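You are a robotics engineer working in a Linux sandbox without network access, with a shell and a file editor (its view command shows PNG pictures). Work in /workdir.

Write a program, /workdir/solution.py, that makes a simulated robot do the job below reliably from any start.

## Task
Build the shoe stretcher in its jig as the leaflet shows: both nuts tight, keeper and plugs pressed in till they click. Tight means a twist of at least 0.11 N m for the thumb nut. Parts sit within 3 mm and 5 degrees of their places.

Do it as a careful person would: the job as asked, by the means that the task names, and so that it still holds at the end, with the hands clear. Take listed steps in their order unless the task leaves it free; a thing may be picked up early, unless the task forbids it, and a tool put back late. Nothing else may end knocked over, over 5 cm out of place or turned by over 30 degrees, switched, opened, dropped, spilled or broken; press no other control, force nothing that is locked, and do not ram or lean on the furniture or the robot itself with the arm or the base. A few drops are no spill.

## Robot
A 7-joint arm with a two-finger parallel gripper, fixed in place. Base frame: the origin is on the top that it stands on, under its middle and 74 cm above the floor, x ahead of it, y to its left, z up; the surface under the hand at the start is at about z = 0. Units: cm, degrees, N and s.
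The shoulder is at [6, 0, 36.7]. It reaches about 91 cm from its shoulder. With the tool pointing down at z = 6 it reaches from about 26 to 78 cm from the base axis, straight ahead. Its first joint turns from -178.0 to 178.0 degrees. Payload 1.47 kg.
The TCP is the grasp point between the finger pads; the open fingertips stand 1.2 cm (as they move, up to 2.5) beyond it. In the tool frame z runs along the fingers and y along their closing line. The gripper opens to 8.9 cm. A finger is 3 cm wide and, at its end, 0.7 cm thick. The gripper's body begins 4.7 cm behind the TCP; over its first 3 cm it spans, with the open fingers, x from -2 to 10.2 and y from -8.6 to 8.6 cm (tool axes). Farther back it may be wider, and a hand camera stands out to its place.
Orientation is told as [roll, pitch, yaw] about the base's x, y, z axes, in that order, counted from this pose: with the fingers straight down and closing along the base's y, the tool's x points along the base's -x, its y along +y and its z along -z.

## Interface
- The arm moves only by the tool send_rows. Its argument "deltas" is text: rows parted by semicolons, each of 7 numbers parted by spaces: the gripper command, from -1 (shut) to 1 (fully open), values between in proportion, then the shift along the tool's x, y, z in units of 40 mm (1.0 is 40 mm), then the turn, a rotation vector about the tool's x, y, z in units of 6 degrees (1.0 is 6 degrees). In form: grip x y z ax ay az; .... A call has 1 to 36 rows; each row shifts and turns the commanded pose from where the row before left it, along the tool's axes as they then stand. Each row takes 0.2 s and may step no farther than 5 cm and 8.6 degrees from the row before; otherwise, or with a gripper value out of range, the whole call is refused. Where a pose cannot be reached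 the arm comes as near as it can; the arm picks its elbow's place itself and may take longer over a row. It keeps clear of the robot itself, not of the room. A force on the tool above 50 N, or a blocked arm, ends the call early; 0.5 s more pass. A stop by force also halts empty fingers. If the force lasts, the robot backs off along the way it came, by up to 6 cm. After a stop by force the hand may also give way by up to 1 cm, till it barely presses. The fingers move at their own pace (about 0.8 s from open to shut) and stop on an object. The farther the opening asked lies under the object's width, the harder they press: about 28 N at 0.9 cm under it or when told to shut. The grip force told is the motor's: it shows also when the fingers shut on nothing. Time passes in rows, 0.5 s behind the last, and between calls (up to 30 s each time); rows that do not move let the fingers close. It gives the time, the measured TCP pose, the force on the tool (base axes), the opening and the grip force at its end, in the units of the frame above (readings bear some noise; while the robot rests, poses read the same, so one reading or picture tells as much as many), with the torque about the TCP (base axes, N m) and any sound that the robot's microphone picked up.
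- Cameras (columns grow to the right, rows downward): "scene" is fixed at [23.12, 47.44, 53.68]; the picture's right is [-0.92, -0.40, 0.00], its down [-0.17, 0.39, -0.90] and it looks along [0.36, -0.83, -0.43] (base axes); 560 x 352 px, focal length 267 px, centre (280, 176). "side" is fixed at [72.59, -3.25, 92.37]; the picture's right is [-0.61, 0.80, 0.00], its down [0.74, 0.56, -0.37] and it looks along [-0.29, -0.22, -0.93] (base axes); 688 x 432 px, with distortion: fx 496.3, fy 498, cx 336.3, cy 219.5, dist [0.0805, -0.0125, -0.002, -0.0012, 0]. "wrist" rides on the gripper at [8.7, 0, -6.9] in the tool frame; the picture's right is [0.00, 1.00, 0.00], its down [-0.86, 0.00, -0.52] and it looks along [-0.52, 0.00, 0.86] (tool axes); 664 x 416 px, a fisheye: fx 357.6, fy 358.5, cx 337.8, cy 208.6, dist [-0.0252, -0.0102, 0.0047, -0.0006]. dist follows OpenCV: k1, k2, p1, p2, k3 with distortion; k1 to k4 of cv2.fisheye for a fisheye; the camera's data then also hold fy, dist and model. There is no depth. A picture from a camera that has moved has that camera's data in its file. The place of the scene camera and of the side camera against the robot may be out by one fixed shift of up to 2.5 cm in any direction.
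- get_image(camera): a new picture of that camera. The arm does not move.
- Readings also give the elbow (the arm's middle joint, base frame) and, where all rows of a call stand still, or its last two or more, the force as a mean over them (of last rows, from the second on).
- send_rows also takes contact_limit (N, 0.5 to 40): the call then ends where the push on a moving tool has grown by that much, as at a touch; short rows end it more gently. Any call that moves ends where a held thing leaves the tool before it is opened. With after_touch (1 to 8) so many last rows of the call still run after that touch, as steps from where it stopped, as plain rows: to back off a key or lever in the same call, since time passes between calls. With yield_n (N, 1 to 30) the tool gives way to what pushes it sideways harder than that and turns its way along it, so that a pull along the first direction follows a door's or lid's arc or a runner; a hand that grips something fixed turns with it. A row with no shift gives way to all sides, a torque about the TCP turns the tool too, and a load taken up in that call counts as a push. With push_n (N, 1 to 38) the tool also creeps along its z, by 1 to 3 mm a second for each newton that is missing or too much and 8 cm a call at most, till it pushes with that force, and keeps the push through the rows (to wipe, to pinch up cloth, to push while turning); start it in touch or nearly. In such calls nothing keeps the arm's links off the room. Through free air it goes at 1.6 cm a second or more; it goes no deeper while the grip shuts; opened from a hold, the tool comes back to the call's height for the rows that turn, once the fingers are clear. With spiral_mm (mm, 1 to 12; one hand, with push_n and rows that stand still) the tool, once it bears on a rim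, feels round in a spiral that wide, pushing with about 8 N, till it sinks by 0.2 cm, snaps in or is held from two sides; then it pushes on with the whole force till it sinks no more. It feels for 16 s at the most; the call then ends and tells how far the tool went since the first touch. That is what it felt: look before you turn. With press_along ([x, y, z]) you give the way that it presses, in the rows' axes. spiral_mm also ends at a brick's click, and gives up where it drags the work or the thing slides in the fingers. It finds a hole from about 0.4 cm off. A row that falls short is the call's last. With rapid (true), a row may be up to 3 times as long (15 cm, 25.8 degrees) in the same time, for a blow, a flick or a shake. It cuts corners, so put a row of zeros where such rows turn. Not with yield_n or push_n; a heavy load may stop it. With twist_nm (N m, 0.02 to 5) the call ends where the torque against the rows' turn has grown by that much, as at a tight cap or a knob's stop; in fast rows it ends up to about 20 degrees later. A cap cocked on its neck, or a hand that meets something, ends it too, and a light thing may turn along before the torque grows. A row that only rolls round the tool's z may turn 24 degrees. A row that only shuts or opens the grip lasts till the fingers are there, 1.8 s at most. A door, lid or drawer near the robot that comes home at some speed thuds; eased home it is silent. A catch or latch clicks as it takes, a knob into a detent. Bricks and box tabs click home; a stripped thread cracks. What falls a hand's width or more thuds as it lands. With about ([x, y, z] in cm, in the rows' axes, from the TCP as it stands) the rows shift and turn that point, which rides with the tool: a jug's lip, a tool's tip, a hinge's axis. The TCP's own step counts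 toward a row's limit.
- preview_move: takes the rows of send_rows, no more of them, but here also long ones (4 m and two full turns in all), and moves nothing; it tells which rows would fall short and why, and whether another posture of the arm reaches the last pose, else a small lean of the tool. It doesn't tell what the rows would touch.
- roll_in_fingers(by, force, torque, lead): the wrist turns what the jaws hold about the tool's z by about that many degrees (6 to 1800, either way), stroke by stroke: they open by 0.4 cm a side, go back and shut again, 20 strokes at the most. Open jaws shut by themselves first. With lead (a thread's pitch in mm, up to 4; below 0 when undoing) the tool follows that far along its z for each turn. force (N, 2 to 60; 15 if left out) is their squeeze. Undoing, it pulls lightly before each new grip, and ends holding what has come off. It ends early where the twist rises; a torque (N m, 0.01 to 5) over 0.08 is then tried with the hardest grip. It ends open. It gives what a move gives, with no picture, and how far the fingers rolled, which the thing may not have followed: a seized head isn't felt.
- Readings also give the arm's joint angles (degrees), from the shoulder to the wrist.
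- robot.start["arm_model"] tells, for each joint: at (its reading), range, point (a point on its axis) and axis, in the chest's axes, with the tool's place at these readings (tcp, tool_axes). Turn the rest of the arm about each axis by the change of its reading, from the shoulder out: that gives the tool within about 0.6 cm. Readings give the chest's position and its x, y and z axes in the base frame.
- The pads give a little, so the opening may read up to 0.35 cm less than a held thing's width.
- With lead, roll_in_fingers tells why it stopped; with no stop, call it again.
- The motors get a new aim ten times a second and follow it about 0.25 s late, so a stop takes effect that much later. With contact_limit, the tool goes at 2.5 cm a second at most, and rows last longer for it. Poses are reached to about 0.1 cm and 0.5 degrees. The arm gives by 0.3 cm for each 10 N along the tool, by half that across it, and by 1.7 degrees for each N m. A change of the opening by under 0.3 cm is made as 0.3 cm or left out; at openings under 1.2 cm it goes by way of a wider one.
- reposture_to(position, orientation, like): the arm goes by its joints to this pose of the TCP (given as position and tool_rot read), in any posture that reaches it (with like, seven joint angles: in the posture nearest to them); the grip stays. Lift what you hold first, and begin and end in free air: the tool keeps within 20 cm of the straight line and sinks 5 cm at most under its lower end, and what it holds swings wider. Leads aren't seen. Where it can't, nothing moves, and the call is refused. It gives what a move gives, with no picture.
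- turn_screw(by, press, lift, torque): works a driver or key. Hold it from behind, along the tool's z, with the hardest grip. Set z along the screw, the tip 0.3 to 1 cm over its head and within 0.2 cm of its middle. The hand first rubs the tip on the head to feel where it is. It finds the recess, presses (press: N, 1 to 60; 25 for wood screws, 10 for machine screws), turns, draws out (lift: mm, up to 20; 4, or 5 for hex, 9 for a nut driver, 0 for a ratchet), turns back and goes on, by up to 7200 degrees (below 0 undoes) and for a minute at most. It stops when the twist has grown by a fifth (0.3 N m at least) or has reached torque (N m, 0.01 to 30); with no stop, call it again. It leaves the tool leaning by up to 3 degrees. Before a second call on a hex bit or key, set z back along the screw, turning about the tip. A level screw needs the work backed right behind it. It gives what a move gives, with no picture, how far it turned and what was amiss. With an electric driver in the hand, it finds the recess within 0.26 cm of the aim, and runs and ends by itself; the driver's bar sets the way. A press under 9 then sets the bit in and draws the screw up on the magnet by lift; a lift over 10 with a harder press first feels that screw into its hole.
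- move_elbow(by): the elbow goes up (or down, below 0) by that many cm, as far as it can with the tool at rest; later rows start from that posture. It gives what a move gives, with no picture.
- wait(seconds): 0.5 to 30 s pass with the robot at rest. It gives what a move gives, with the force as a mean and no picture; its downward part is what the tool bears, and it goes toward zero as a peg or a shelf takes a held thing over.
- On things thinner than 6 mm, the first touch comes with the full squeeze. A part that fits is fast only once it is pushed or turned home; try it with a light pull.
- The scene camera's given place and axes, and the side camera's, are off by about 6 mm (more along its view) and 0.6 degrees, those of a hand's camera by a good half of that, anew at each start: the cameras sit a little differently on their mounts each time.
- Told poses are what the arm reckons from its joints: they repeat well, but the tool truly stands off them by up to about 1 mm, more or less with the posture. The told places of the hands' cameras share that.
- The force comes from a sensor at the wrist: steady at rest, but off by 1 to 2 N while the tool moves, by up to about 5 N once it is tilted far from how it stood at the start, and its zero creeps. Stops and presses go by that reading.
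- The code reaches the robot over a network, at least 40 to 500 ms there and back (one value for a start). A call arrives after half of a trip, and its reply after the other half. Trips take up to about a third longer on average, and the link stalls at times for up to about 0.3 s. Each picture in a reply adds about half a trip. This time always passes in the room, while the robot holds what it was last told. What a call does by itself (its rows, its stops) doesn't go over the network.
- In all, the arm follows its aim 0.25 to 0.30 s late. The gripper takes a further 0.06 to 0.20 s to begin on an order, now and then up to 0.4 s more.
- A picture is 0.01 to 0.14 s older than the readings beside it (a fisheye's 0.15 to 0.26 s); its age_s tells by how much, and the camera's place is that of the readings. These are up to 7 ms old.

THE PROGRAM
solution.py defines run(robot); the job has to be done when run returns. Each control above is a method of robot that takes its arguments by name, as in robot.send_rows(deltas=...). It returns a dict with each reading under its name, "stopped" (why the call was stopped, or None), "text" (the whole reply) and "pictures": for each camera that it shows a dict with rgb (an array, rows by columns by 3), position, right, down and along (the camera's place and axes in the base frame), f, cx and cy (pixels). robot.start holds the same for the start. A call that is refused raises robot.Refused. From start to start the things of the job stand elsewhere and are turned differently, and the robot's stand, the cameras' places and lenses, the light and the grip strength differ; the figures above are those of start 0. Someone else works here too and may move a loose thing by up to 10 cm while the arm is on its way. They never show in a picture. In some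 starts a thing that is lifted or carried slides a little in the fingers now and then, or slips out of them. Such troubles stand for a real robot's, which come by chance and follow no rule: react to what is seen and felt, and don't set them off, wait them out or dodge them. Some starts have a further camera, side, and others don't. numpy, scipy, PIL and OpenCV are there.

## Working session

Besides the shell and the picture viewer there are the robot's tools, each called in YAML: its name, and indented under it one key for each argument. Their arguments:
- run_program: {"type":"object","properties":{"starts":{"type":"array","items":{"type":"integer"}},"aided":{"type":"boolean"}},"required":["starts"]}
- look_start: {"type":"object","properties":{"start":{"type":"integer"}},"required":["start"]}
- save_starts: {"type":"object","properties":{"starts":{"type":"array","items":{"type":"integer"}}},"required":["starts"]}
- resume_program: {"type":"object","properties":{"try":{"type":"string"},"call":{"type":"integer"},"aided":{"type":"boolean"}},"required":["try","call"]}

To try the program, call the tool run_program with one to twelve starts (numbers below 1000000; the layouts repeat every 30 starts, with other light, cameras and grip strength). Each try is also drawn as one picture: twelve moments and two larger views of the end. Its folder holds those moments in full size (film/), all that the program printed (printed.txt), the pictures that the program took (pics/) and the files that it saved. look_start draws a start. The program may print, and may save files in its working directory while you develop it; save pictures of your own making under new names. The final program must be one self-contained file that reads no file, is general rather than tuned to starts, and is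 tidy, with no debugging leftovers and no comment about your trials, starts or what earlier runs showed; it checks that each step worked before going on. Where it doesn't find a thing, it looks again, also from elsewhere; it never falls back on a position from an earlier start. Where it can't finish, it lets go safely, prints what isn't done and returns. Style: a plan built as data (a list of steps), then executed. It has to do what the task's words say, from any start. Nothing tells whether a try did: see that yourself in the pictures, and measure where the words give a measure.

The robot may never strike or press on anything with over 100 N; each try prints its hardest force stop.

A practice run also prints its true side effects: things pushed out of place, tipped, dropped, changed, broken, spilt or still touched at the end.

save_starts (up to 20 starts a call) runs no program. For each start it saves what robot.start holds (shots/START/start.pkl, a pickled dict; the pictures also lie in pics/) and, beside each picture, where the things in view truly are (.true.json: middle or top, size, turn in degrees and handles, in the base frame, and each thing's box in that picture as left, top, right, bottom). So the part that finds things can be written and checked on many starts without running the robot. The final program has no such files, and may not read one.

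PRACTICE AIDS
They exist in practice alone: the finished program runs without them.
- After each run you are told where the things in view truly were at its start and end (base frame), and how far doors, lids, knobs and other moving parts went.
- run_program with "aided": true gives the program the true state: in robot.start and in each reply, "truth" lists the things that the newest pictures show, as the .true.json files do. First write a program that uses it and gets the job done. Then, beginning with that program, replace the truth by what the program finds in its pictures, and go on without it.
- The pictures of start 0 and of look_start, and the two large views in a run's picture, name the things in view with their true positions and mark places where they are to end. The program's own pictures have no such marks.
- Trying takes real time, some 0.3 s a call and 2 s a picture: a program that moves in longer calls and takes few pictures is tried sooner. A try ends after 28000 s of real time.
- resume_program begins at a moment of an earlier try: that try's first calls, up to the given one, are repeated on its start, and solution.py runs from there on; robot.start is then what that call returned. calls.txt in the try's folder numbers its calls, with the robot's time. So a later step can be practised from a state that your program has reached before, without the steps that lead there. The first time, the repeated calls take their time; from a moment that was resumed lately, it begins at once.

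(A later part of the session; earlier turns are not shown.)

```bash
cd /workdir; ls runs/035_start105 runs/035_start105/pics | head -40; ls runs/035_start105/pics | wc -l; wc -l runs/035_start10[356]/calls.txt; cat dev/ld.py
```

```text
runs/035_start105:
calls.txt
film
film.png
pics
printed.txt
solution.py

runs/035_start105/pics:
000_scene.json
000_scene.png
000_side.json
000_side.png
000_wrist.json
000_wrist.png
003_wrist.json
003_wrist.png
006_wrist.json
006_wrist.png
009_wrist.json
009_wrist.png
011_wrist.json
011_wrist.png
014_wrist.json
014_wrist.png
016_wrist.json
016_wrist.png
019_wrist.json
019_wrist.png
022_wrist.json
022_wrist.png
024_wrist.json
024_wrist.png
028_wrist.json
028_wrist.png
034_wrist.json
034_wrist.png
049_wrist.json
049_wrist.png
054_wrist.json
756
  491 runs/035_start103/calls.txt
 1037 runs/035_start105/calls.txt
 1710 runs/035_start106/calls.txt
 3238 total
import pickle, glob, sys, time, os
for f in sorted(glob.glob('/workdir/dev/src/*.py')): exec(compile(open(f).read(), f, 'exec'))
np.set_printoptions(precision=3, suppress=True, linewidth=200)
def load(run):
    d = pickle.load(open(f'/workdir/runs/{run}/data.pkl', 'rb')); m = Lens(); vs = []
    for r in d['views']:
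        v = View(r['pic'], r['hand'], r['opening'], m); v.tag = r['tag']; v.raw = r; vs.append(v)
    return vs, d
def show(ims, cols, sc=1.0, name='o'):
    ims = [np.ascontiguousarray(np.clip(i, 0, 255).astype(np.uint8)) for i in ims]
    ims = [np.dstack([i] * 3) if i.ndim == 2 else i for i in ims]
    if sc != 1: ims = [cv2.resize(i, None, fx=sc, fy=sc, interpolation=cv2.INTER_CUBIC if sc > 1 else cv2.INTER_AREA) for i in ims]
    while len(ims) % cols: ims.append(ims[0] * 0)
    cv2.imwrite(f'/workdir/dev/{name}.png', np.vstack([np.hstack(ims[i:i + cols]) for i in range(0, len(ims), cols)])[:, :, ::-1])
def crop(v, P, half=40, sc=4):
    u = v.project(np.array(P, float)); g = np.stack(np.meshgrid(*[(np.arange(2 * half * sc) + .5) / sc - half] * 2), -1) + u
    return cv2.remap(v.rgb, np.float32(g), None, cv2.INTER_CUBIC), lambda px: (px - u + half) * sc - .5
def truths(d):
    T = {}
    for r in d['views']:
        for t in r['truth'] or []: T[(t['name'], tuple(t['centre']))] = t
    return list(T.values())
def cal(run, tags=None):
    vs, d = load(run); d['J'] = calibrate([v for v in vs if v.tag in tags] if tags else vs, d['jig'], vs[0].lens); return vs, d
def dots(im, px, col=(255, 0, 0), r=1):
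    for p in np.atleast_2d(px): cv2.circle(im, tuple(int(round(c * 16)) for c in p), r * 16, col, -1, cv2.LINE_AA, 4)
def tpose(t): return flat(*t['centre'][:2], t['foot_top_z'][0], rad(t['yaw']))
def ortho(v, T, xr, yr, sc=50, plane='z', at=0.0):
    a = np.arange(xr[0], xr[1], 1 / sc); b = np.arange(yr[1], yr[0], -1 / sc); A, B = np.meshgrid(a, b); C = A * 0 + at
    P = np.stack(dict(z=[A, B, C], y=[A, C, B], x=[C, A, B])[plane], -1)
    im = cv2.remap(v.rgb, np.float32(v.project(P @ T[:3, :3].T + T[:3, 3])), None, cv2.INTER_CUBIC)
    im = np.ascontiguousarray(np.clip(im * 1.15, 0, 255).astype(np.uint8))
    for x in range(math.ceil(xr[0]), math.ceil(xr[1])):
        for y in range(math.ceil(yr[0]), math.ceil(yr[1])):
            cv2.drawMarker(im, (int((x - xr[0]) * sc), int((yr[1] - y) * sc)), (0, 255, 255) if x and y else (255, 0, 255), cv2.MARKER_CROSS, 5)
    return im
def fullcrop(v, pts, size=(640, 400), pad=12):
    u = v.project(pts); c = (u.min(0) + u.max(0)) / 2; sc = min(np.array(size) / (u.max(0) - u.min(0) + 2 * pad))
    g = (np.stack(np.meshgrid(np.arange(size[0]), np.arange(size[1])), -1) - np.array(size) / 2) / sc + c
    im = np.ascontiguousarray(np.clip(cv2.remap(v.rgb, np.float32(g), None, cv2.INTER_CUBIC) * 1.15, 0, 255).astype(np.uint8))
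    return im, lambda px: (px - c) * sc + np.array(size) / 2
def aimed(v, T):
    return min(T, key=lambda t: np.linalg.norm(v.project(np.array(t['centre'])) - v.centre) + 1e4 * (t['name'] not in v.tag))
RUNS = sorted(r.split('/')[-2] for r in glob.glob('/workdir/runs/00[789]_*/data.pkl') if '008_start8' not in r)
def floor_of(J,B):
    f=Heights(); f.add(apply(J,prism(JIG_OUTLINE,0,JIG_TOP)))
    for p in POCKETS: f.add(apply(J,prism(p,0,0)),POCKET_FLOOR,True)
    for p,_ in BOARD.pieces: f.add(apply(B,p))
    for h in BOARD.holes: f.add(apply(B,h+ring(.45,0,8)),1.0,True)
    return f
def err(T,t,c=(0,0,0)): return np.r_[apply(T,c)[:2]-t['centre'][:2],apply(T,c)[2]-t['centre'][2],np.degrees(wrap(yaw_of(T)-rad(t['yaw']))),np.degrees(tilt_of(T))-t['tilt']].round(2)
def scene(r):
    vs,d=cal(r); J=d['J']; T=truths(d); sv=[v for v in vs if v.tag in('survey','over','jig')]
    B=find_fixture(BOARD,J,sv,np.arange(2,12,.7),np.arange(12.5,18,.5)); L=find_fixture(LEAFLET,J,sv,np.arange(-10,6,1.),np.arange(21,29,.5))
    f=floor_of(J,B); S,q=find_spindle(sv,lambda p:np.hypot(*apply(inv(J),p)[:,:2].T)<32)
    return vs,d,J,T,sv,B,L,f,S
def draw(im, to, v, sh, P, col=(255,0,255)):
    for p,c in sh.pieces:
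        cv2.polylines(im,[np.int32(16*cv2.convexHull(np.float32(to(v.project(apply(P,p))))))],True,col,1,cv2.LINE_AA,4)
    return im
def tile(v,sh,P,half=1.9,size=120,layer=None,c=None):
    c=apply(P,sh.centre) if c is None else c; h=max(half,sh.size*1.15)*v.scale(c); u=v.project(c); sc=size/2/h
    g=np.float32((np.stack(np.meshgrid(*[np.arange(size)]*2),-1)-size/2)/sc+u); to=lambda px:(px-u)*sc+size/2
    im=np.ascontiguousarray(np.clip(cv2.remap(v.rgb,g,None,cv2.INTER_CUBIC)*1.3,0,255).astype(np.uint8))
    m=np.dstack([cv2.remap(np.float32(v.layer(layer or sh.colour or 'wood')),g,None,cv2.INTER_LINEAR)*200]*3).astype(np.uint8)
    return [im,draw(np.ascontiguousarray(m),to,v,sh,P)]
SHAPES={s.name:s for s in (HEEL,SPINDLE,LINK,KEEPER,NUT,PLUG,SPACER,KNURLED_NUT,SLEEVE,BOARD,LEAFLET)}
def shape_of(n,right): return TOES[-1 if right else 1] if n=='toe half' else SHAPES[n]
def reload(run):
    run=glob.glob(f'/workdir/runs/*{run}')[0] if not os.path.exists(f'/workdir/runs/{run}') else f'/workdir/runs/{run}'
    d=pickle.load(open(run+'/data.pkl','rb')); m=Lens(d['mount'],d['gains']); vs=[]
    if 'leaflet' in d: m.greys=Bench(d['jig'],d['board'],d['leaflet']).greys(); m.board=Thing(BOARD,d['board']).pieces()[:1]
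    class Lazy:
        def __len__(s): return len(d['views'])
        def __getitem__(s,k):
            if isinstance(k,slice): return [s[i] for i in range(*k.indices(len(s)))]
            r=d['views'][k]; p=dict(r['pic']); p['rgb']=cv2.imdecode(p['rgb'],1); v=View(p,r['hand'],r['opening'],m); v.raw=r; return v
    return Lazy(),d
def rebench(d,e):
    b=Bench(e['jig'],e['board'],e['leaflet']); me=None
    for n,right,P,fitted,own in e['things']:
        b.things.append(Thing(shape_of(n,right),P,1.0,fitted)); me=b.things[-1] if own else me
    return b,me
def overlay(v,sh,P,size=(480,320),whole=False):
    pts=apply(P,sh.points); u=v.project(pts); keep=(u>-50).all(1)&(u<v.size+50).all(1)
    im,to=fullcrop(v,pts[keep] if keep.any() else pts,size,25)
    draw(im,to,v,sh,P)
    for h in sh.holes: cv2.polylines(im,[np.int32(16*to(v.project(apply(P,h+ring(.33,0,16)))))],True,(0,255,255),1,cv2.LINE_AA,4)
    return im
def scatter(sets,xr,yr,size=(600,480),gx=10,gy=20):
    im=np.full((size[1],size[0],3),255.)
    for (x,y),col in sets:
        H=np.histogram2d(y,x,bins=(size[1]//3,size[0]//3),range=(yr,xr))[0][::-1]; a=cv2.resize(np.clip(np.log1p(H)/np.log1p(H.max())*1.3,0,1),size,interpolation=cv2.INTER_NEAREST)[...,None]
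        im=im*(1-a*(1-np.array(col)/255))
    im=np.ascontiguousarray(np.uint8(im))
    for x in np.arange(math.ceil(xr[0]/gx)*gx,xr[1],gx): X_=int((x-xr[0])/(xr[1]-xr[0])*size[0]); cv2.line(im,(X_,0),(X_,size[1]),(190,190,190)); cv2.putText(im,'%g'%round(x,2),(X_,size[1]-4),0,.35,(0,0,0))
    for y in np.arange(math.ceil(yr[0]/gy)*gy,yr[1],gy): Y_=size[1]-int((y-yr[0])/(yr[1]-yr[0])*size[1]); cv2.line(im,(0,Y_),(size[0],Y_),(190,190,190)); cv2.putText(im,'%g'%round(y,2),(2,Y_),0,.35,(0,0,0))
    return im
```

```bash
cd /workdir; cut -c1-150 runs/035_start105/calls.txt | head -5; grep -n -i "left the tool\|stopped" runs/035_start105/calls.txt | cut -c1-200 | head -20; cat runs/035_start105/pics/049_wrist.json | head -50; cat dev/src/20_view.py
```

```text
1 1.4 s send_rows
2 3.3 s send_rows
3 3.3 s get_image
4 7.3 s send_rows
5 7.4 s get_image
{"position": [-7.24, 30.4, 19.9], "right": [-0.7034, 0.7108, 0.0009], "down": [0.6424, 0.6354, 0.4286], "along": [0.304, 0.3021, -0.9035], "f": 357.6, "cx": 337.8, "cy": 208.6, "fy": 358.5, "dist": [-0.0252, -0.0102, 0.0047, -0.0006], "model": "fisheye", "age_s": 0.214}# ---------------------------------------------------------------- pictures

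def soft(value):
    return 0.5 + 0.5 * np.tanh(0.5 * value)


def closed(image, width):
    """An image with its dark gaps filled, up to a width in pixels."""
    return cv2.morphologyEx(image, cv2.MORPH_CLOSE, cv2.getStructuringElement(cv2.MORPH_ELLIPSE, (int(width) | 1,) * 2))


@dataclass
class Lens:
    """What all pictures share: the camera's place on the tool, gains that undo its colour cast, grey patches, the board."""
    mount: np.ndarray = field(default_factory=CAMERA_MOUNT.copy)
    gains: np.ndarray = field(default_factory=lambda: np.ones(3, np.float32))
    greys: list = field(default_factory=list)
    board: list = field(default_factory=list)


class View:
    """One picture of the wrist camera."""

    def __init__(self, picture, hand, opening, lens):
        self.rgb = np.asarray(picture['rgb'], np.float32)
        self.focal = np.array([picture['f'], picture.get('fy', picture['f'])])
        self.centre = np.array([picture['cx'], picture['cy']])
        self.dist = np.asarray(picture['dist'], float)
        self.hand, self.opening, self.lens = hand, opening, lens
        self.size = np.array(self.rgb.shape[1::-1])
        self.cache = {}

    @property
    def camera(self):
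        return self.hand @ self.lens.mount

    @property
    def eye(self):
        return self.camera[:3, 3]

    def bend(self, angle):
        a2, k = angle * angle, self.dist
        return 1 + a2 * (k[0] + a2 * (k[1] + a2 * (k[2] + a2 * k[3])))

    def project(self, points):
        camera = self.camera
        local = (points - camera[:3, 3]) @ camera[:3, :3]
        radius = np.maximum(np.hypot(local[..., 0], local[..., 1]), 1e-9)
        angle = np.minimum(np.arctan2(radius, local[..., 2]), 1.35)
        return self.centre + self.focal * local[..., :2] * (angle * self.bend(angle) / radius)[..., None]

    def rays(self, pixels):
        m = (np.asarray(pixels, float) - self.centre) / self.focal
        bent = np.maximum(np.linalg.norm(m, axis=-1), 1e-9)
        angle = bent
        for _ in range(6):
            angle = bent / self.bend(angle)
        return np.concatenate([m * (np.sin(angle) / bent)[..., None], np.cos(angle)[..., None]], -1) @ self.camera[:3, :3].T

    def at_height(self, pixels, z):
        rays = self.rays(pixels)
        return self.eye + rays * ((z - self.eye[2]) / np.minimum(rays[..., 2], -1e-3))[..., None]

    @staticmethod
    def read(image, pixels, outside=0.0):
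        listed = np.asarray(pixels, np.float32).reshape(-1, 2)
        grid = np.resize(listed, (len(listed) // 256 + 1, 256, 2))
        values = cv2.remap(image, grid, None, cv2.INTER_LINEAR, borderValue=(outside,) * 4)
        return values.reshape((-1,) + image.shape[2:])[:len(listed)].reshape(np.shape(pixels)[:-1] + image.shape[2:])

    def mask(self, pieces, grow=0):
        """1 where the picture shows any of these convex pieces."""
        mask, axis = np.zeros(self.rgb.shape[:2], np.uint8), self.camera[:3, 2]
        for piece in pieces:
            if (unit(piece - self.eye) @ axis).max() > 0.3:
                cv2.fillConvexPoly(mask, np.int32(16 * cv2.convexHull(np.float32(self.project(piece)))), 1, shift=4)
        return cv2.dilate(mask, np.ones((2 * grow + 1,) * 2, np.uint8))

    @property
    def clear(self):
        """1 where the picture shows the room and not the fingers or the lens's rim."""
        if 'clear' not in self.cache:
            disc = cv2.circle(np.zeros(self.rgb.shape[:2], np.uint8), np.int32(self.centre).tolist(), int(self.focal[0]), 1, -1)
            fingers = self.mask([apply(self.hand, piece) for piece in finger_pieces(self.opening)], 2)
            self.cache['clear'] = np.float32(cv2.erode(disc, np.ones((5, 5), np.uint8), borderValue=0) > fingers)
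        return self.cache['clear']

    def cover(self, pieces):
        """Leaves out of the clear part of the picture what these pieces hide."""
        self.cache['clear'] = self.clear * (1 - self.mask(pieces, 2))

    def sees(self, points):
        return (self.read(self.clear, self.project(points)) > 0.99) & ~behind_stand(self.eye, points)

    @property
    def green(self):
        if 'green' not in self.cache:
            self.cache['green'] = self.rgb @ np.float32([-0.385, 1, -0.615])
        return self.cache['green']

    def layer(self, name):
        """For each pixel: how well it fits a material's colour, its log brightness, or how much it is a dark spot."""
        if name not in self.cache:
            rgb = cv2.GaussianBlur(self.rgb, (0, 0), 0.7)
            r, light, b = cv2.split(np.log(rgb * self.lens.gains + 4))
            redder, warmer = r - light, light - b
            grey = soft((0.18 - np.hypot(redder, warmer + 0.03)) / 0.025)
            glare = soft((rgb[..., 1] - 238) / 3) * np.maximum(soft((rgb[..., 2] - 222) / 4), soft((warmer - 0.42) / 0.02))
            glare = np.maximum(glare, 0.85 * soft((rgb[..., 1] - 249) / 1.5))
            bright = np.log(rgb @ np.float32([0.5, 0.4, 0.1]) + 10)
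            blurs = [cv2.GaussianBlur(bright, (0, 0), s) for s in (0.9, 1.5, 2.5, 4.2, 7.0)]
            spot = np.max([wide - fine for fine, wide in zip(blurs, blurs[2:])], 0)
            red, green, blue = cv2.split(rgb * self.lens.gains)
            dull = (0.62 * soft((19 - red + blue) / 2.5) + 0.38 * soft((6 - red + blue) / 2)) * soft((red - green + 10) / 1.5)
            dark = soft((105 - green) / 8)
            steel = np.maximum(grey * (0.75 * soft((light - 3.55) / 0.06) + 0.25 * soft((light - 3.9) / 0.08)), glare)
            scale = np.clip(self.scale(self.at_height(self.centre, 1.0)), 3, 32)
            shade = cv2.morphologyEx(light, cv2.MORPH_BLACKHAT, np.ones((int(2.8 * scale) | 1,) * 2, np.uint8))
            on_grey = self.mask(self.lens.greys, 2) > 0
            dark = np.where(on_grey, dark * (0.45 * soft((shade - 0.33) / 0.05) + 0.55 * soft((shade - 0.8) / 0.08)), dark)
            steel = np.where(on_grey, 0.45 * steel, steel)
            ringed = closed(dull * dark, 1.3 * scale)
            self.cache.update(
                edge=np.minimum(np.hypot(*np.gradient(blurs[0])) / 0.08, 1),
                tones=np.log(rgb + 12), bright=bright, spot=np.clip(spot / 0.25, 0, 1), steel=steel,
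                black=np.maximum(dull * dark, ringed * soft((6 - red + blue) / 2)),
                brass=np.maximum(soft((warmer - 0.52 - 0.3 * np.maximum(0, 4.4 - light)) / 0.035), 0.7 * glare),
                red=soft((redder - warmer - 0.27) / 0.035) * soft((redder - 0.3) / 0.03),
                wood=soft((light - 4.72) / 0.12 + np.minimum(0.035 - redder + warmer, 0.1) / 0.025)
                * soft((redder - 0.07) / 0.015) * soft((0.52 - warmer) / 0.03))
            shaded = soft((warmer - redder - 0.05) / 0.02) * soft((redder - 0.07) / 0.015) * soft((light - 3.8) / 0.06)
            self.cache['timber'] = self.off_board(np.maximum(self.cache['wood'] ** 2, shaded), redder + 0.15 * warmer, scale)
        return self.cache[name]

    def off_board(self, wood, tint, scale):
        """A layer of wood without the parts board, which is a little paler than the wooden parts."""
        on_board = self.mask(self.lens.board, 3) > 0
        usual = tint[on_board & (wood > 0.5)]
        deeper = soft((cv2.GaussianBlur(tint, (0, 0), 0.9) - np.percentile(usual, 30) - 0.04) / 0.007) if len(usual) > 500 else 0 * wood
        return np.where(on_board, wood * closed(np.float32(deeper), 0.9 * scale), wood)

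    def value(self, name, points, unseen=0.0):
        return np.where(self.sees(points), self.read(self.layer(name), self.project(points)), unseen)

    def scale(self, point):
        """Pixels to a cm at a point."""
        return self.focal[0] / np.linalg.norm(point - self.eye, axis=-1)


def behind_stand(eye, points):
    """Whether the robot's plate hides points from an eye."""
    hidden = False
    for z in (PLATE[2][0], PLATE[2][1]):
        share = np.clip((z - points[..., 2:]) / np.maximum(eye[..., 2:] - points[..., 2:], 1e-3), 0, 1)
        x, y, _ = np.moveaxis(points + share * (eye - points), -1, 0)
        hidden = hidden | (x > PLATE[0][0]) & (x < PLATE[0][1]) & (y > PLATE[1][0]) & (y < PLATE[1][1])
    return hidden


def finger_pieces(opening):
    """Convex pieces that cover the fingers and their links, in the tool frame."""
    half, tip = opening / 2, tip_depth(opening)
    pieces = [box((-1.5, 1.5), (half, half + 0.7), (tip, tip - 4.6)),
              box((-0.9, 0.9), (half, half + 1.45), (tip - 1.5, tip - 4.6)),
              np.r_[box((-1.6, 1.6), (half + 0.2, half + 2.2), (tip - 3.9, tip - 6.5)),
                    box((-1.6, 1.6), (half + 0.2, half + 4.6), (tip - 5.6, tip - 6.5))]]
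    return [piece * (1, side, 1) for piece in pieces for side in (1, -1)]


def steepest(view, image, pixels, normals, reach):
    """Offsets along the normals to where the image falls fastest, and how fast it falls there."""
    steps = np.arange(-reach - 1, reach + 1.1, 0.5)
    line = pixels[:, None] + steps[:, None] * normals[:, None]
    fall = -2 * ndimage.gaussian_filter1d(view.read(image, line), 1.5, axis=1, order=1, mode='nearest')
    best = np.clip((fall * (1 - 0.3 * (steps / reach) ** 2)).argmax(1), 1, len(steps) - 2)
    before, peak, after = (fall[np.arange(len(fall)), best + k] for k in (-1, 0, 1))
    offset = steps[best] + np.clip(0.25 * (before - after) / np.minimum(before - 2 * peak + after, -1e-6), -0.5, 0.5)
    return offset, np.where(abs(offset) < reach, peak, 0.0)


def image_normals(view, points, tangents, outward):
    """Pixels of edge points, and the unit normals of their edges there, pointing outward."""
    pixels = view.project(points)
    along = view.project(points + 0.02 * tangents) - pixels
    normals = unit(np.stack([along[:, 1], -along[:, 0]], 1))
    return pixels, normals * np.sign(((view.project(points + 0.02 * outward) - pixels) * normals).sum(1))[:, None]
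```

```bash
cd /workdir; cat dev/src/45_find.py
```

```text
# ---------------------------------------------------------------- fitting a shape to pictures

LOOSE = np.array([2.0, 2.0, 2.0, 0.5, 0.5, 0.5])


def spaced(corners, pixels, step, most=200):
    """Evenly spaced points on a convex outline, about `step` pixels apart, and its normals there in the picture."""
    sides = np.roll(pixels, -1, 0) - pixels
    lengths = np.linalg.norm(sides, axis=1)
    ends = np.cumsum(lengths)
    count = int(np.clip(ends[-1] / step, 10, most))
    at = (np.arange(count) + 0.5) * ends[-1] / count
    side = np.searchsorted(ends, at)
    share = (1 - (ends[side] - at) / lengths[side])[:, None]
    return corners[side] + share * (np.roll(corners, -1, 0)[side] - corners[side]), unit(sides[side, ::-1] * (1, -1))


def outline(shape, T, view):
    """For each coloured piece: its colour, points of its outline that no other piece covers, and their normals."""
    hulls = []
    for piece, colour in shape.pieces:
        if colour:
            pixels = np.float32(view.project(apply(T, piece)))
            order = cv2.convexHull(pixels, returnPoints=False)[:, 0]
            hulls.append((piece[order], pixels[order], colour))
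    for corners, own, colour in hulls:
        points, normals = spaced(corners, own, 2.5, 60)
        beyond = view.project(apply(T, points)) + 1.5 * normals
        free = view.sees(apply(T, points))
        for _, pixels, _ in hulls:
            outward = unit((np.roll(pixels, -1, 0) - pixels)[:, ::-1] * (1, -1))
            free &= ((beyond[:, None] - pixels) * outward).sum(2).max(1) > 0.5
        if free.any():
            yield colour, points[free], normals[free]


def edge_marks(shape, T, view, reach):
    """Outline points with the pixels where their edges are found, the normals there, and how clear each edge is."""
    span = max(2.0, round(reach * view.scale(apply(T, shape.centre))))
    steps = np.arange(-span - 2, span + 2.1, 0.5)
    for colour, points, normals in outline(shape, T, view):
        pixels = view.project(apply(T, points))
        line = pixels[:, None] + steps[:, None] * normals[:, None]
        match, clear = view.read(view.layer(colour), line), view.read(view.clear, line)
        change = np.linalg.norm(ndimage.gaussian_filter1d(view.read(view.rgb, line), 1.4, axis=1, order=1, mode='nearest'), axis=2)
        border = np.maximum(match[:, :-8], match[:, 1:-7]) * (1 - 0.85 * match[:, 8:]) * clear[:, :-8] * clear[:, 8:]
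        best = (np.sqrt(change[:, 4:-4]) * border * (1 - 0.3 * (steps[4:-4] / span) ** 2)).argmax(1)
        rows = np.arange(len(best))
        before, peak, after = (change[rows, best + 4 + k] for k in (-1, 0, 1))
        offset = steps[best + 4] + np.clip(0.25 * (before - after) / np.minimum(before - 2 * peak + after, -1e-3), -0.5, 0.5)
        yield points, pixels + offset[:, None] * normals, normals, border[rows, best] * np.minimum(1, peak / 2.5)


HOLE_CELL = 0.04
HOLE_RADII = np.hypot(*np.meshgrid(*[np.arange(-13, 14) * HOLE_CELL] * 2))
HOLE_DISC, HOLE_RIM = soft((0.29 - HOLE_RADII) / 0.015), soft((0.09 - abs(HOLE_RADII - 0.44)) / 0.015)
HOLE_FILTER = np.float32(HOLE_RIM / HOLE_RIM.sum() - HOLE_DISC / HOLE_DISC.sum())


def hole_marks(holes, T, view, reach):
    """The same for holes: two marks for each, one across and one down the picture."""
    count = int(max(reach, 0.2) / HOLE_CELL)
    steps = np.arange(-count - 13, count + 14) * HOLE_CELL
    grid = np.stack(np.meshgrid(steps, steps, [0.0]), -1)[:, :, 0]
    for hole in holes:
        if unit(view.eye - apply(T, hole)) @ T[:3, 2] < 0.3 or not view.sees(apply(T, hole + ring(0.45, 0, 4))).all():
            continue
        patch = view.read(view.layer('bright'), view.project(apply(T, hole + grid)))
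        depth = cv2.matchTemplate(patch - patch.mean(), HOLE_FILTER, cv2.TM_CCORR)
        likeness = cv2.matchTemplate(patch, HOLE_FILTER, cv2.TM_CCOEFF_NORMED)
        row, col = np.unravel_index((np.minimum(depth, 0.6) * np.maximum(likeness, 0))[1:-1, 1:-1].argmax(), (2 * count - 1,) * 2)
        near = likeness[row:row + 3, col:col + 3]
        fine = [np.clip(0.5 * (a - c) / min(a - 2 * b + c, -1e-6), -1, 1) for a, b, c in (near[1], near[:, 1])]
        found = view.project(apply(T, hole + np.r_[(np.array([col, row]) + fine + 1 - count) * HOLE_CELL, 0]))
        clarity = soft((depth[row + 1, col + 1] - 0.1) / 0.02) * soft((near[1, 1] - 0.62) / 0.04)
        yield np.array([hole, hole]), np.array([found, found]), np.eye(2), np.full(2, clarity)


def fit(shape, T, views, spread=LOOSE, reaches=(0.6, 0.35, 0.2, 0.12), axes=np.eye(3)):
    """Refines a pose, held to the given one by `spread` along and about `axes`. Also gives the share of marks that agree."""
    start = T
    prior = np.kron(np.eye(2), axes.T) / np.asarray(spread)[:, None]
    agreed = 0.0
    for reach in reaches:
        centre, rows = apply(T, shape.centre), []
        for view in views:
            for marks, worth in ((list(edge_marks(shape, T, view, reach)), 16.0), (list(hole_marks(shape.holes, T, view, reach)), None)):
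                if marks:
                    points, found, normals, clarity = (np.concatenate(part) for part in zip(*marks))
                    points = apply(T, points)
                    pixels = view.project(points)
                    slope = np.stack([((view.project(points + 0.01 * e) - pixels) * normals).sum(1) / 0.01 for e in np.eye(3)], 1)
                    weight = np.full(len(points), min(1.0, worth / len(points)) if worth else 2.0)
                    rows.append((np.c_[slope, np.cross(points - centre, slope)], ((found - pixels) * normals).sum(1), clarity,
                                 weight, np.full(len(points), view.scale(centre))))
        if not rows:
            return T, 0.0
        J, miss, clarity, weight, scale = (np.concatenate(part) for part in zip(*rows))
        gone = np.r_[centre - apply(start, shape.centre), turn_of(T[:3, :3] @ start[:3, :3].T)]
        noise, step = np.hypot(0.35, 0.025 * scale), np.zeros(6)
        for tolerance in np.maximum(np.array([1.0, 0.6, 0.35, 0.25])[:, None] * reach * scale, 1.5 * noise):
            w = weight * clarity / noise ** 2 / (1 + ((miss - J @ step) / tolerance) ** 2) ** 1.5
            step = np.linalg.solve(J.T @ (J * w[:, None]) + prior.T @ prior, J.T @ (w * miss) - prior.T @ prior @ gone)
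        T = pose(centre + step[:3], turn(step[3:])) @ shifted(T, -centre)
        agreed = np.average(np.minimum(1, 1.6 * clarity) * soft(6 - 2 * abs(miss - J @ step) / noise), weights=weight)
    return T, agreed


def likeness(shape, poses, views):
    """How well the pictures show a shape's sample colours and holes, for each pose."""
    score = 0.0
    for points, layer, weight in shape.samples + [(hole[None], 'spot', 2.0 / len(shape.holes)) for hole in shape.holes]:
        world = apply(poses, points)
        values = np.array([view.value(layer, world, np.nan) for view in views])
        count = np.isfinite(values).sum(0)
        score = score + weight * ((np.nansum(values, 0) + 0.1) / (count + 0.3)).mean(-1)
    return score


def peaks(image, least, apart):
    """Pixels of the local maxima of an image, highest first."""
    rows, cols = np.nonzero((image >= cv2.dilate(image, np.ones((apart, apart), np.uint8))) & (image > least))
    return np.c_[cols, rows][np.argsort(-image[rows, cols])].astype(float)


def blobs(view, colour, hidden=()):
    """Pixels in the middle of patches of a colour that are at least the size of a nut."""
    scale = view.focal[0] / (1.15 * view.eye[2])
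    shown = view.layer(colour) * view.clear * (1 - view.mask(hidden, 2))
    inside = cv2.distanceTransform(np.uint8(cv2.GaussianBlur(shown, (0, 0), 0.22 * scale) > 0.42), cv2.DIST_L2, 3)
    near = cv2.dilate(inside, np.ones((int(1.5 * scale),) * 2, np.uint8)) < 3.2 * scale
    return peaks(cv2.GaussianBlur(inside, (0, 0), 0.25 * scale) * near, 0.2 * scale, int(1.4 * scale) | 1)


def thinned(points, apart):
    """Indices of the points that keep a distance from all earlier ones."""
    kept = []
    for index, point in enumerate(points):
        if not kept or np.linalg.norm(points[kept] - point, axis=1).min() > apart:
            kept.append(index)
    return kept


@dataclass
class Scene:
    """What a small thing may rest on, what may stand before it, and pieces that could be taken for it."""
    floor: Heights
    heights: Heights
    hidden: list


PLUS = cv2.getStructuringElement(cv2.MORPH_CROSS, (3, 3))


class Patches:
    """Square cut-outs of a colour layer round a point, one for each picture and each facing its camera."""

    def __init__(self, views, colour, centre, size, cell, scene, reach=1.6):
        self.centre, self.cell, self.reach, self.count = centre, cell, reach, int((size + reach + 1) / cell)
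        steps = np.arange(-self.count, self.count + 1) * cell
        self.cuts = []
        for view in views:
            back = unit(view.eye - centre)
            right = unit(np.cross(back, view.camera[:3, 1]))
            axes = np.c_[right, np.cross(back, right), back]
            plane = centre + np.stack(np.meshgrid(steps, steps), -1) @ axes[:, :2].T
            pixels = view.project(plane)
            known = view.sees(plane) * (1 - view.read(np.float32(view.mask(scene.hidden, 1)), pixels))
            sight = in_sight(scene.heights, plane[::3, ::3] + Z * 0.2, view.eye, size + 0.3)
            known = known * cv2.resize(np.float32(sight), known.shape) ** 2 * 0.9 + 0.1 * known
            if known.mean() > 0.1:
                values = np.float32((2 * view.read(view.layer(colour), pixels) - 1) * known)
                self.cuts.append((values, axes, np.linalg.norm(view.eye - centre)))
        self.weights = unit([1 / distance for _, _, distance in self.cuts]) ** 2 * cell * cell

    def spots(self, points, axes, distance):
        local = (points - self.centre) @ axes
        return local[..., :2] * (distance / (distance - local[..., 2:])) / self.cell

    def stamps(self, shape, poses, axes, distance, count):
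        """Silhouettes of the shape; the holes that face the camera are left out."""
        masks = np.zeros((len(poses), 2 * count + 1, 2 * count + 1), np.float32)
        layers = [(piece, 1.0) for piece, colour in shape.pieces if colour] + [(hole + ring(0.25, 0, 8), 0.0) for hole in shape.holes]
        for piece, value in layers:
            corners = np.int32(16 * (self.spots(apply(poses, piece), axes, distance) + count))
            for mask, hull, T in zip(masks, corners, poses):
                if value or T[:3, 2] @ axes[:, 2] > 0.3:
                    cv2.fillConvexPoly(mask, cv2.convexHull(hull), value, shift=4)
        return [0.5 * (mask + cv2.erode(mask, PLUS)) for mask in masks]

    def gain(self, shape, T):
        """The area of the colour that a pose explains, less the area that it wrongly covers."""
        return sum(weight * (self.stamps(shape, T[None], axes, distance, self.count)[0] * values).sum()
                   for weight, (values, axes, distance) in zip(self.weights, self.cuts))

    def search(self, shape, rotations, floor):
        """For each rotation: the best pose near the centre that roughly rests on the floor, and its gain."""
        poses = pose(self.centre - rotations @ shape.centre, rotations)
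        count = int(shape.size / self.cell) + 2
        shifts = box(*[np.linspace(-self.reach, self.reach, 21)] * 2, np.linspace(-1.6, 1.6, 17))
        gains = np.zeros((len(poses), len(shifts)), np.float32)
        for weight, (values, axes, distance) in zip(self.weights, self.cuts):
            at = np.clip(np.rint(self.spots(self.centre + shifts, axes, distance)).astype(int) + self.count - count,
                         0, 2 * (self.count - count))
            for row, mask in zip(gains, self.stamps(shape, poses, axes, distance, count)):
                row += weight * cv2.matchTemplate(values, mask, cv2.TM_CCORR)[at[:, 1], at[:, 0]]
        points = apply(poses, shape.points)
        feet = points[np.arange(len(poses)), points[..., 2].argmin(1)][:, None] + shifts
        gains -= (self.reach / 1.6) ** 2 * (0.4 * np.maximum(feet[..., 2] - floor.at(self.centre + shifts, True) - 0.2, 0)
                                            + np.clip(floor.at(feet) - feet[..., 2] - 0.2, 0, 0.6))
        best = gains.argmax(1)
        return shifted(poses, shifts[best]), gains[np.arange(len(poses)), best]


def crosses(faces, points, eye):
    """For each point, whether a convex piece with these faces stands between it and the eye."""
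    out, slope = points @ faces[:, :3].T + faces[:, 3] + 0.025, unit(eye - points) @ faces[:, :3].T
    meet = -out / np.where(abs(slope) < 1e-6, 1e-6, slope)
    return np.where(slope < 0, meet, 0).max(1).clip(0) < np.where(slope > 0, meet, 99).min(1)


SLACK = box(*[np.linspace(-0.135, 0.135, 7)] * 2, [0])[:, :2]  # by how much, in cm, the pictures may disagree


def contours(shape, T, views, heights):
    """The length of a pose's visible outlines and creases that the pictures show as edges, less what they don't."""
    total = 0.0
    for view in views:
        rims = [piece[cv2.convexHull(np.float32(view.project(apply(T, piece))), returnPoints=False)[:, 0]] for piece, _ in shape.pieces]
        points, normals = (np.concatenate(part) for part in zip(*(spaced(rim, view.project(apply(T, rim)), 1.0)
                                                                  for rim in rims + shape.creases)))
        world = apply(T, points)
        shown = view.sees(world) & in_sight(heights, world + Z * 0.12, view.eye, 0.15)
        for faces in shape.faces:
            shown &= ~crosses(faces, points, apply(inv(T), view.eye))
        pixels = view.project(world[shown])
        cells = np.unique(np.rint(pixels / 1.5), axis=0, return_inverse=True, return_counts=True)
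        scale = view.scale(T[:3, 3])
        lines = pixels[:, None] + np.arange(-3, 4)[:, None] * normals[shown][:, None]
        values = view.read(view.layer('tones'), lines + scale * SLACK[:, None, None])
        change = np.linalg.norm(values[:, :, 2:] - values[:, :, :-2], axis=3)
        ridge = change[:, :, 2] / np.maximum(change.max(2), 0.12)
        lengths = np.clip(2.5 * ridge - 1.5, -1, 1) @ np.minimum(1, 2 / cells[2][cells[1].ravel()]) / scale
        total += (lengths - 50 * (SLACK ** 2).sum(1)).max()
    return total / len(views)


def attitudes(shape, fine):
    """Rotations in which a thing may lie, and for each whether it is one of its rests on a level floor."""
    tilts = [(tilt, 0) for tilt in shape.rests]
    if fine and shape.round and shape.grips:
        tilts += [(tilt, 1) for tilt in (25, 45, 70, 115, 158) if tilt < max(shape.rests)]
    if fine and shape is KEEPER:
        tilts += [(tilt, lean) for tilt in (0, 25, 53, 90, 135, 180) for lean in (-22, 1, 22)]
    if fine and shape is LINK:
        tilts += [(tilt, lean) for tilt in (0, 25, 50, 75) for lean in (-20, 1, 20)]
    out = []
    for tilt, lean in tilts:
        level = tilt % 180 == 0 and abs(lean) < 2
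        yaws = [0] if shape.round and level else np.arange(0, 180 if level else 360, 15 if fine else 24)
        out += [(turn(Z * rad(yaw)) @ turn(X * rad(lean)) @ turn(Y * rad(tilt)), lean == 0) for yaw in yaws]
    return np.array([rotation for rotation, _ in out]), np.array([rest for _, rest in out])


def unsupported(shape, T, floor):
    """How far a pose floats over the floor, and how far it sinks into it."""
    points = apply(T, shape.points)
    under = floor.at(points[:, None] + ring(0.25, 0, 6))
    return np.maximum([(points[:, 2] - under.max(1)).min() - 0.1, (under.min(1) - points[:, 2]).max() - 0.1], 0)


def levelled(shape, T, views, floor):
    """A pose that is all but upright on a level floor, refitted to stand on it; any other pose as it is."""
    under = floor.at(apply(T, shape.points))
    if tilt_of(T) > rad(3) or np.ptp(under) > 0.05 or abs(T[2, 3] - under[0]) > 0.3:
        return T
    return fit(shape, flat(*T[:2, 3], under[0], yaw_of(T)), views, np.r_[1, 1, 0.01, 1e-3, 1e-3, 0.1], (0.2, 0.12))[0]


def settled(shape, T, floor):
    """A pose lowered or raised onto the floor, where that is level and near; one that is all but upright is made so."""
    if tilt_of(T) < rad(6) and shape.size < 3.5:
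        T = flat(*apply(T, shape.centre), yaw_of(T)) @ pose(-shape.centre)
    points = apply(T, shape.points)
    under = floor.at(points[:, None] + ring(0.2, 0, 6))
    low, high = ((points[:, 2] - level).min() for level in (under.max(1), under.min(1)))
    return shifted(T, -Z * low) if high - low < 0.03 and abs(low) < 0.35 else shifted(T, Z * 0.08)


def find_small(shapes, point, views, scene, fine=False):
    """The shape and pose that best explain the patch of colour at a point, with the share of its outline that agrees."""
    found, floor = [], scene.floor
    for colour in {shape.colour for shape in shapes}:
        kin = [shape for shape in shapes if shape.colour == colour]
        size = max(shape.size for shape in kin)
        coarse, sharp = (Patches(views, colour, point, size, cell, scene) for cell in (0.14, 0.07))
        for shape in kin if coarse.cuts else []:
            rotations, rests = attitudes(shape, fine)
            poses, gains = coarse.search(shape, rotations, floor)
            order = np.argsort(-gains - 0.02 * rests)
            axes = rotations[order][:, :, 2] if shape.round else np.c_[rotations[order][:, :, 2], abs(rotations[order][:, :, 1])]
            tried = [order[k] for k in thinned(axes, 0.5)[:5 if fine else 3]]
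            tilts = rotations[order, 2, 2].round(2)
            tried += [order[(tilts == tilt) & rests[order]][0] for tilt in set(tilts[rests[order]]) if fine]
            for k in (k for k in dict.fromkeys(tried) if gains[k] > max(0.4, 0.5 * gains.max())):
                axes = turn(Z * yaw_of(pose(rotation=rotations[k] @ turn(Z * np.pi / 2))))
                spread = np.r_[1, 1, 1 if fine else 0.2, [0.01 if rests[k] else 0.25] * 2, 0.3]
                T, agreed = fit(shape, poses[k], views, spread, (0.35, 0.2, 0.12) if fine else (0.3, 0.2), axes)
                floats, sinks = unsupported(shape, T, floor)
                gain = (sharp.gain(shape, T) + 0.3 * contours(shape, T, views, scene.heights) + 0.3 * agreed
                        - min(floats + sinks, 0.6) + 0.1 * rests[k] + 0.1 * (tilt_of(T) < 0.1))
                found += [(gain, shape, T, agreed)] if sinks < 0.6 and (shape.grips or agreed > 0.45) else []
                if sinks < 0.6 and not fine:
                    break
    return max(found, key=lambda entry: entry[0])[1:] if found else (None, None, 0.0)


def silhouette(shape, T, views):
    """How well a wooden thing's silhouette is filled with wood and bounded by edges, from 0 to 1."""
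    inside, rim = [[0.0]], [[0.0]]
    for view in views:
        mask = view.mask([apply(T, piece) for piece, _ in shape.pieces])
        inside.append(view.layer('wood')[mask * view.clear > 0])
        rim.append(view.layer('edge')[(mask - cv2.erode(mask, None)) * view.clear > 0])
    return 0.5 * (np.concatenate(inside).mean() + np.concatenate(rim).mean())


def find_by_holes(shapes, views, floor, wanted):
    """Upright poses of wooden things, as (score, shape, pose), found from the dark spots that may be their first hole."""
    anchors = []
    for view in views:
        woody = cv2.blur(view.layer('wood'), (int(1.2 * view.focal[0] / view.eye[2]),) * 2) > 0.35
        spots = peaks(cv2.GaussianBlur(view.layer('spot'), (0, 0), 1.0) * view.clear * woody, 0.3, 5)[:150]
        for base in (0.0, 0.8, POCKET_FLOOR, JIG_TOP):
            points = view.at_height(spots, base + shapes[0].holes[0, 2])
            levels = floor.at(points[:, None] + np.r_[ring(1.5, 0, 6), ring(0, 0, 1)])
            anchors.append(points[wanted(points) & (abs(levels - base).min(1) < 0.05)])
    anchors = np.concatenate(anchors)
    anchors = anchors[thinned(anchors, 0.12)]
    found = []
    for shape in shapes if len(anchors) else []:
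        rotations = turn(rad(np.arange(0, 360, 2 if shape.size > 5 else 4))[:, None] * Z)
        poses = pose(anchors[:, None] - rotations @ shape.holes[0], rotations)
        hint = sum(view.value('spot', apply(poses, shape.holes[1:]), 0.2).sum(-1) for view in views)
        poses = poses[np.arange(len(poses))[:, None], np.argsort(-hint, axis=1)[:, :10]].reshape(-1, 4, 4)
        scores = likeness(shape, poses, views)
        order = np.argsort(-scores)[:60]
        for k in order[thinned(apply(poses[order], box((-2, 2), [0], [0])).reshape(-1, 6), 1.0)[:4]]:
            T, agreed = fit(shape, poses[k], views, np.r_[1, 1, 0.5, 0.02, 0.02, 0.2], (0.4, 0.25))
            found.append((likeness(shape, T[None], views)[0] + agreed + 3 * silhouette(shape, T, views)
                          - unsupported(shape, T, floor).sum(), shape, T))
    return sorted(found, key=lambda entry: -entry[0])


SLOT = np.r_[box((-1.8, -0.9, 0, 0.9, 1.8), [0], [4.55]), box((-2.7, 2.7), [0], (3.2, 3.7, 4.2))]


def slot_shown(T, views):
    """How clearly the pictures show the heel block's holes, and its slot as darker than the cheeks."""
    total = 0.0
    for view in views:
        total += sum(clarity[0] for *_, clarity in hole_marks(HEEL.holes, T, view, 0.3))
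        points = SLOT[~crosses(HEEL.faces[0], SLOT, apply(inv(T), view.eye))]
        left, middle, right = view.value('bright', apply(T, points + np.array([-Y, 0 * Y, Y])[:, None]), np.nan)
        total += np.nansum(np.clip(np.minimum(left, right) - middle, 0, 0.5))
    return total


def find_by_outline(shape, point, views, scene):
    """The pose of a wooden thing that lies near a point in any of its rests, and a score of up to about 2."""
    whole = shape.outlined
    coarse, sharp = (Patches(views, 'timber', point, shape.size, cell, scene, 4.0) for cell in (0.3, 0.15))
    yaws, tries, fits = turn(rad(np.arange(0, 360, 6 if shape.size > 5 else 12))[:, None] * Z), [], [(0.0, None)]
    for rest in shape.rests if coarse.cuts else []:
        poses, gains = coarse.search(whole, yaws @ tipped(rest), scene.floor)
        order = np.argsort(-gains)
        tries += [(gains[k], poses[k]) for k in order[thinned(yaws[order, 0], 0.8)[:4]] if gains[k] > 8]
    for _, T in sorted(tries, key=lambda entry: -entry[0])[:8]:
        T, agreed = fit(whole, T, views, np.r_[1, 1, 0.5, 0.15, 0.15, 0.3], (0.9, 0.6, 0.35, 0.2))
        fits.append((agreed + (sharp.gain(whole, T) + 0.3 * contours(whole, T, views, scene.heights)) / (6.5 * shape.size)
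                     - 0.3 * unsupported(shape, T, scene.floor).sum(), T))
    score, T = max(fits, key=lambda entry: entry[0])
    if score and shape is HEEL:
        T = max(T, T @ pose(Z * 4.55, turn(X * np.pi)), key=lambda T: slot_shown(T, views))
    return T, score


def timber_spots(views, hidden):
    """Points in the middle of large patches of light wood."""
    points = []
    for view in views:
        scale = view.focal[0] / (1.15 * view.eye[2])
        shown = cv2.GaussianBlur(view.layer('timber') * view.clear * (1 - view.mask(hidden, 3)), (0, 0), 1.2 * scale)
        points += [point for point in view.at_height(peaks(shown, 0.5, int(5 * scale) | 1), 2.2) if view.sees(point)]
    points = np.reshape(points, (-1, 3))
    return points[thinned(points, 3.0)]


def find_spindle(views, wanted):
    """The spindle's pose, found from the red patches that may be its knob; and the share of its outline that agrees."""
    knobs = np.concatenate([view.at_height(blobs(view, 'red'), z) for view in views for z in (1.3, 2.2, 3.1, 4.0, 5.0)])
    knobs = knobs[wanted(knobs)]
    if not len(knobs):
        return None, 0.0
    yaw, pitch = (v.ravel()[:, None] for v in np.meshgrid(rad(np.arange(0, 360, 2.5)), rad([-12, -6, 0, 6, 12])))
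    rotations = turn(yaw * Z) @ turn(pitch * Y)
    poses = pose(knobs[thinned(knobs, 0.4)][:, None] + 9.4 * rotations[:, :, 0], rotations).reshape(-1, 4, 4)
    hint = sum(view.value('brass', apply(poses, [SPINDLE.centre]), 0.3)[:, 0] for view in views)
    poses = poses[np.argsort(-hint)[:400]]
    T = fit(SPINDLE, poses[likeness(SPINDLE, poses, views).argmax()], views, reaches=(0.8, 0.5))[0]
    return fit_spindle(T, views)


def fit_spindle(T, views, rolls=(0, -25, 25, -50, 50)):
    """Refines the spindle's pose from several rolls about its rod."""
    fits = [fit(SPINDLE, T @ pose(rotation=turn(X * rad(roll))), views, reaches=(0.5, 0.3, 0.2, 0.12)) for roll in rolls]
    return max(fits, key=lambda entry: entry[1] - 0.03 * tilt_of(entry[0]))


def find_fixture(shape, jig, views, xs, ys):
    """The pose of the board or the leaflet, which stand near a given place beside the jig."""
    x, y, yaw = (v.ravel() for v in np.meshgrid(xs, ys, rad([-4.5, -3, -1.5, 0, 1.5, 3, 4.5])))
    poses = jig @ pose(np.c_[x, y, 0 * x], turn(yaw[:, None] * Z))
    scores = likeness(shape, poses, views)
    if scores.max() < 0.4:
        return None
    return fit(shape, poses[scores.argmax()], views, np.r_[1, 1, 0.01, 1e-4, 1e-4, 0.05], (0.8, 0.5, 0.3))[0]


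def spot_small(shapes, views, scene, wanted):
    """All small things of one colour that the pictures show at wanted places, as (shape, pose, agreement)."""
    points = []
    for view in sorted(views, key=lambda view: view.eye[2]):
        rays = view.at_height(blobs(view, shapes[0].colour, scene.hidden)[:, None], np.arange(7.5, 0, -0.15))
        over = rays[..., 2] - scene.floor.at(rays)
        low, open_air = over < 0.75 * shapes[0].centre[2] + 0.1, np.minimum.accumulate(over, 1) > -0.3
        near = rays[:, 1:][low[:, 1:] & ~low[:, :-1] & open_air[:, :-1]]
        points.append(near[wanted(near) & view.sees(near) & (np.linalg.norm(near - view.eye, axis=1) < 62)])
    points, found = np.concatenate(points), []
    for point in points[thinned(points, 1.2)]:
        if all(np.linalg.norm((apply(T, shape.centre) - point)[:2]) > min(shape.size, 1.5) for shape, T, _ in found):
            near = sorted((view for view in views if view.sees(point)), key=lambda view: -view.scale(point))[:3]
            shape, T, agreed = find_small(shapes, point, near, scene)
            if agreed > 0.4 and all(np.linalg.norm(apply(T, shape.centre) - apply(U, other.centre)) > 1.2 for other, U, _ in found):
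                found.append((shape, T, agreed))
    return found
```

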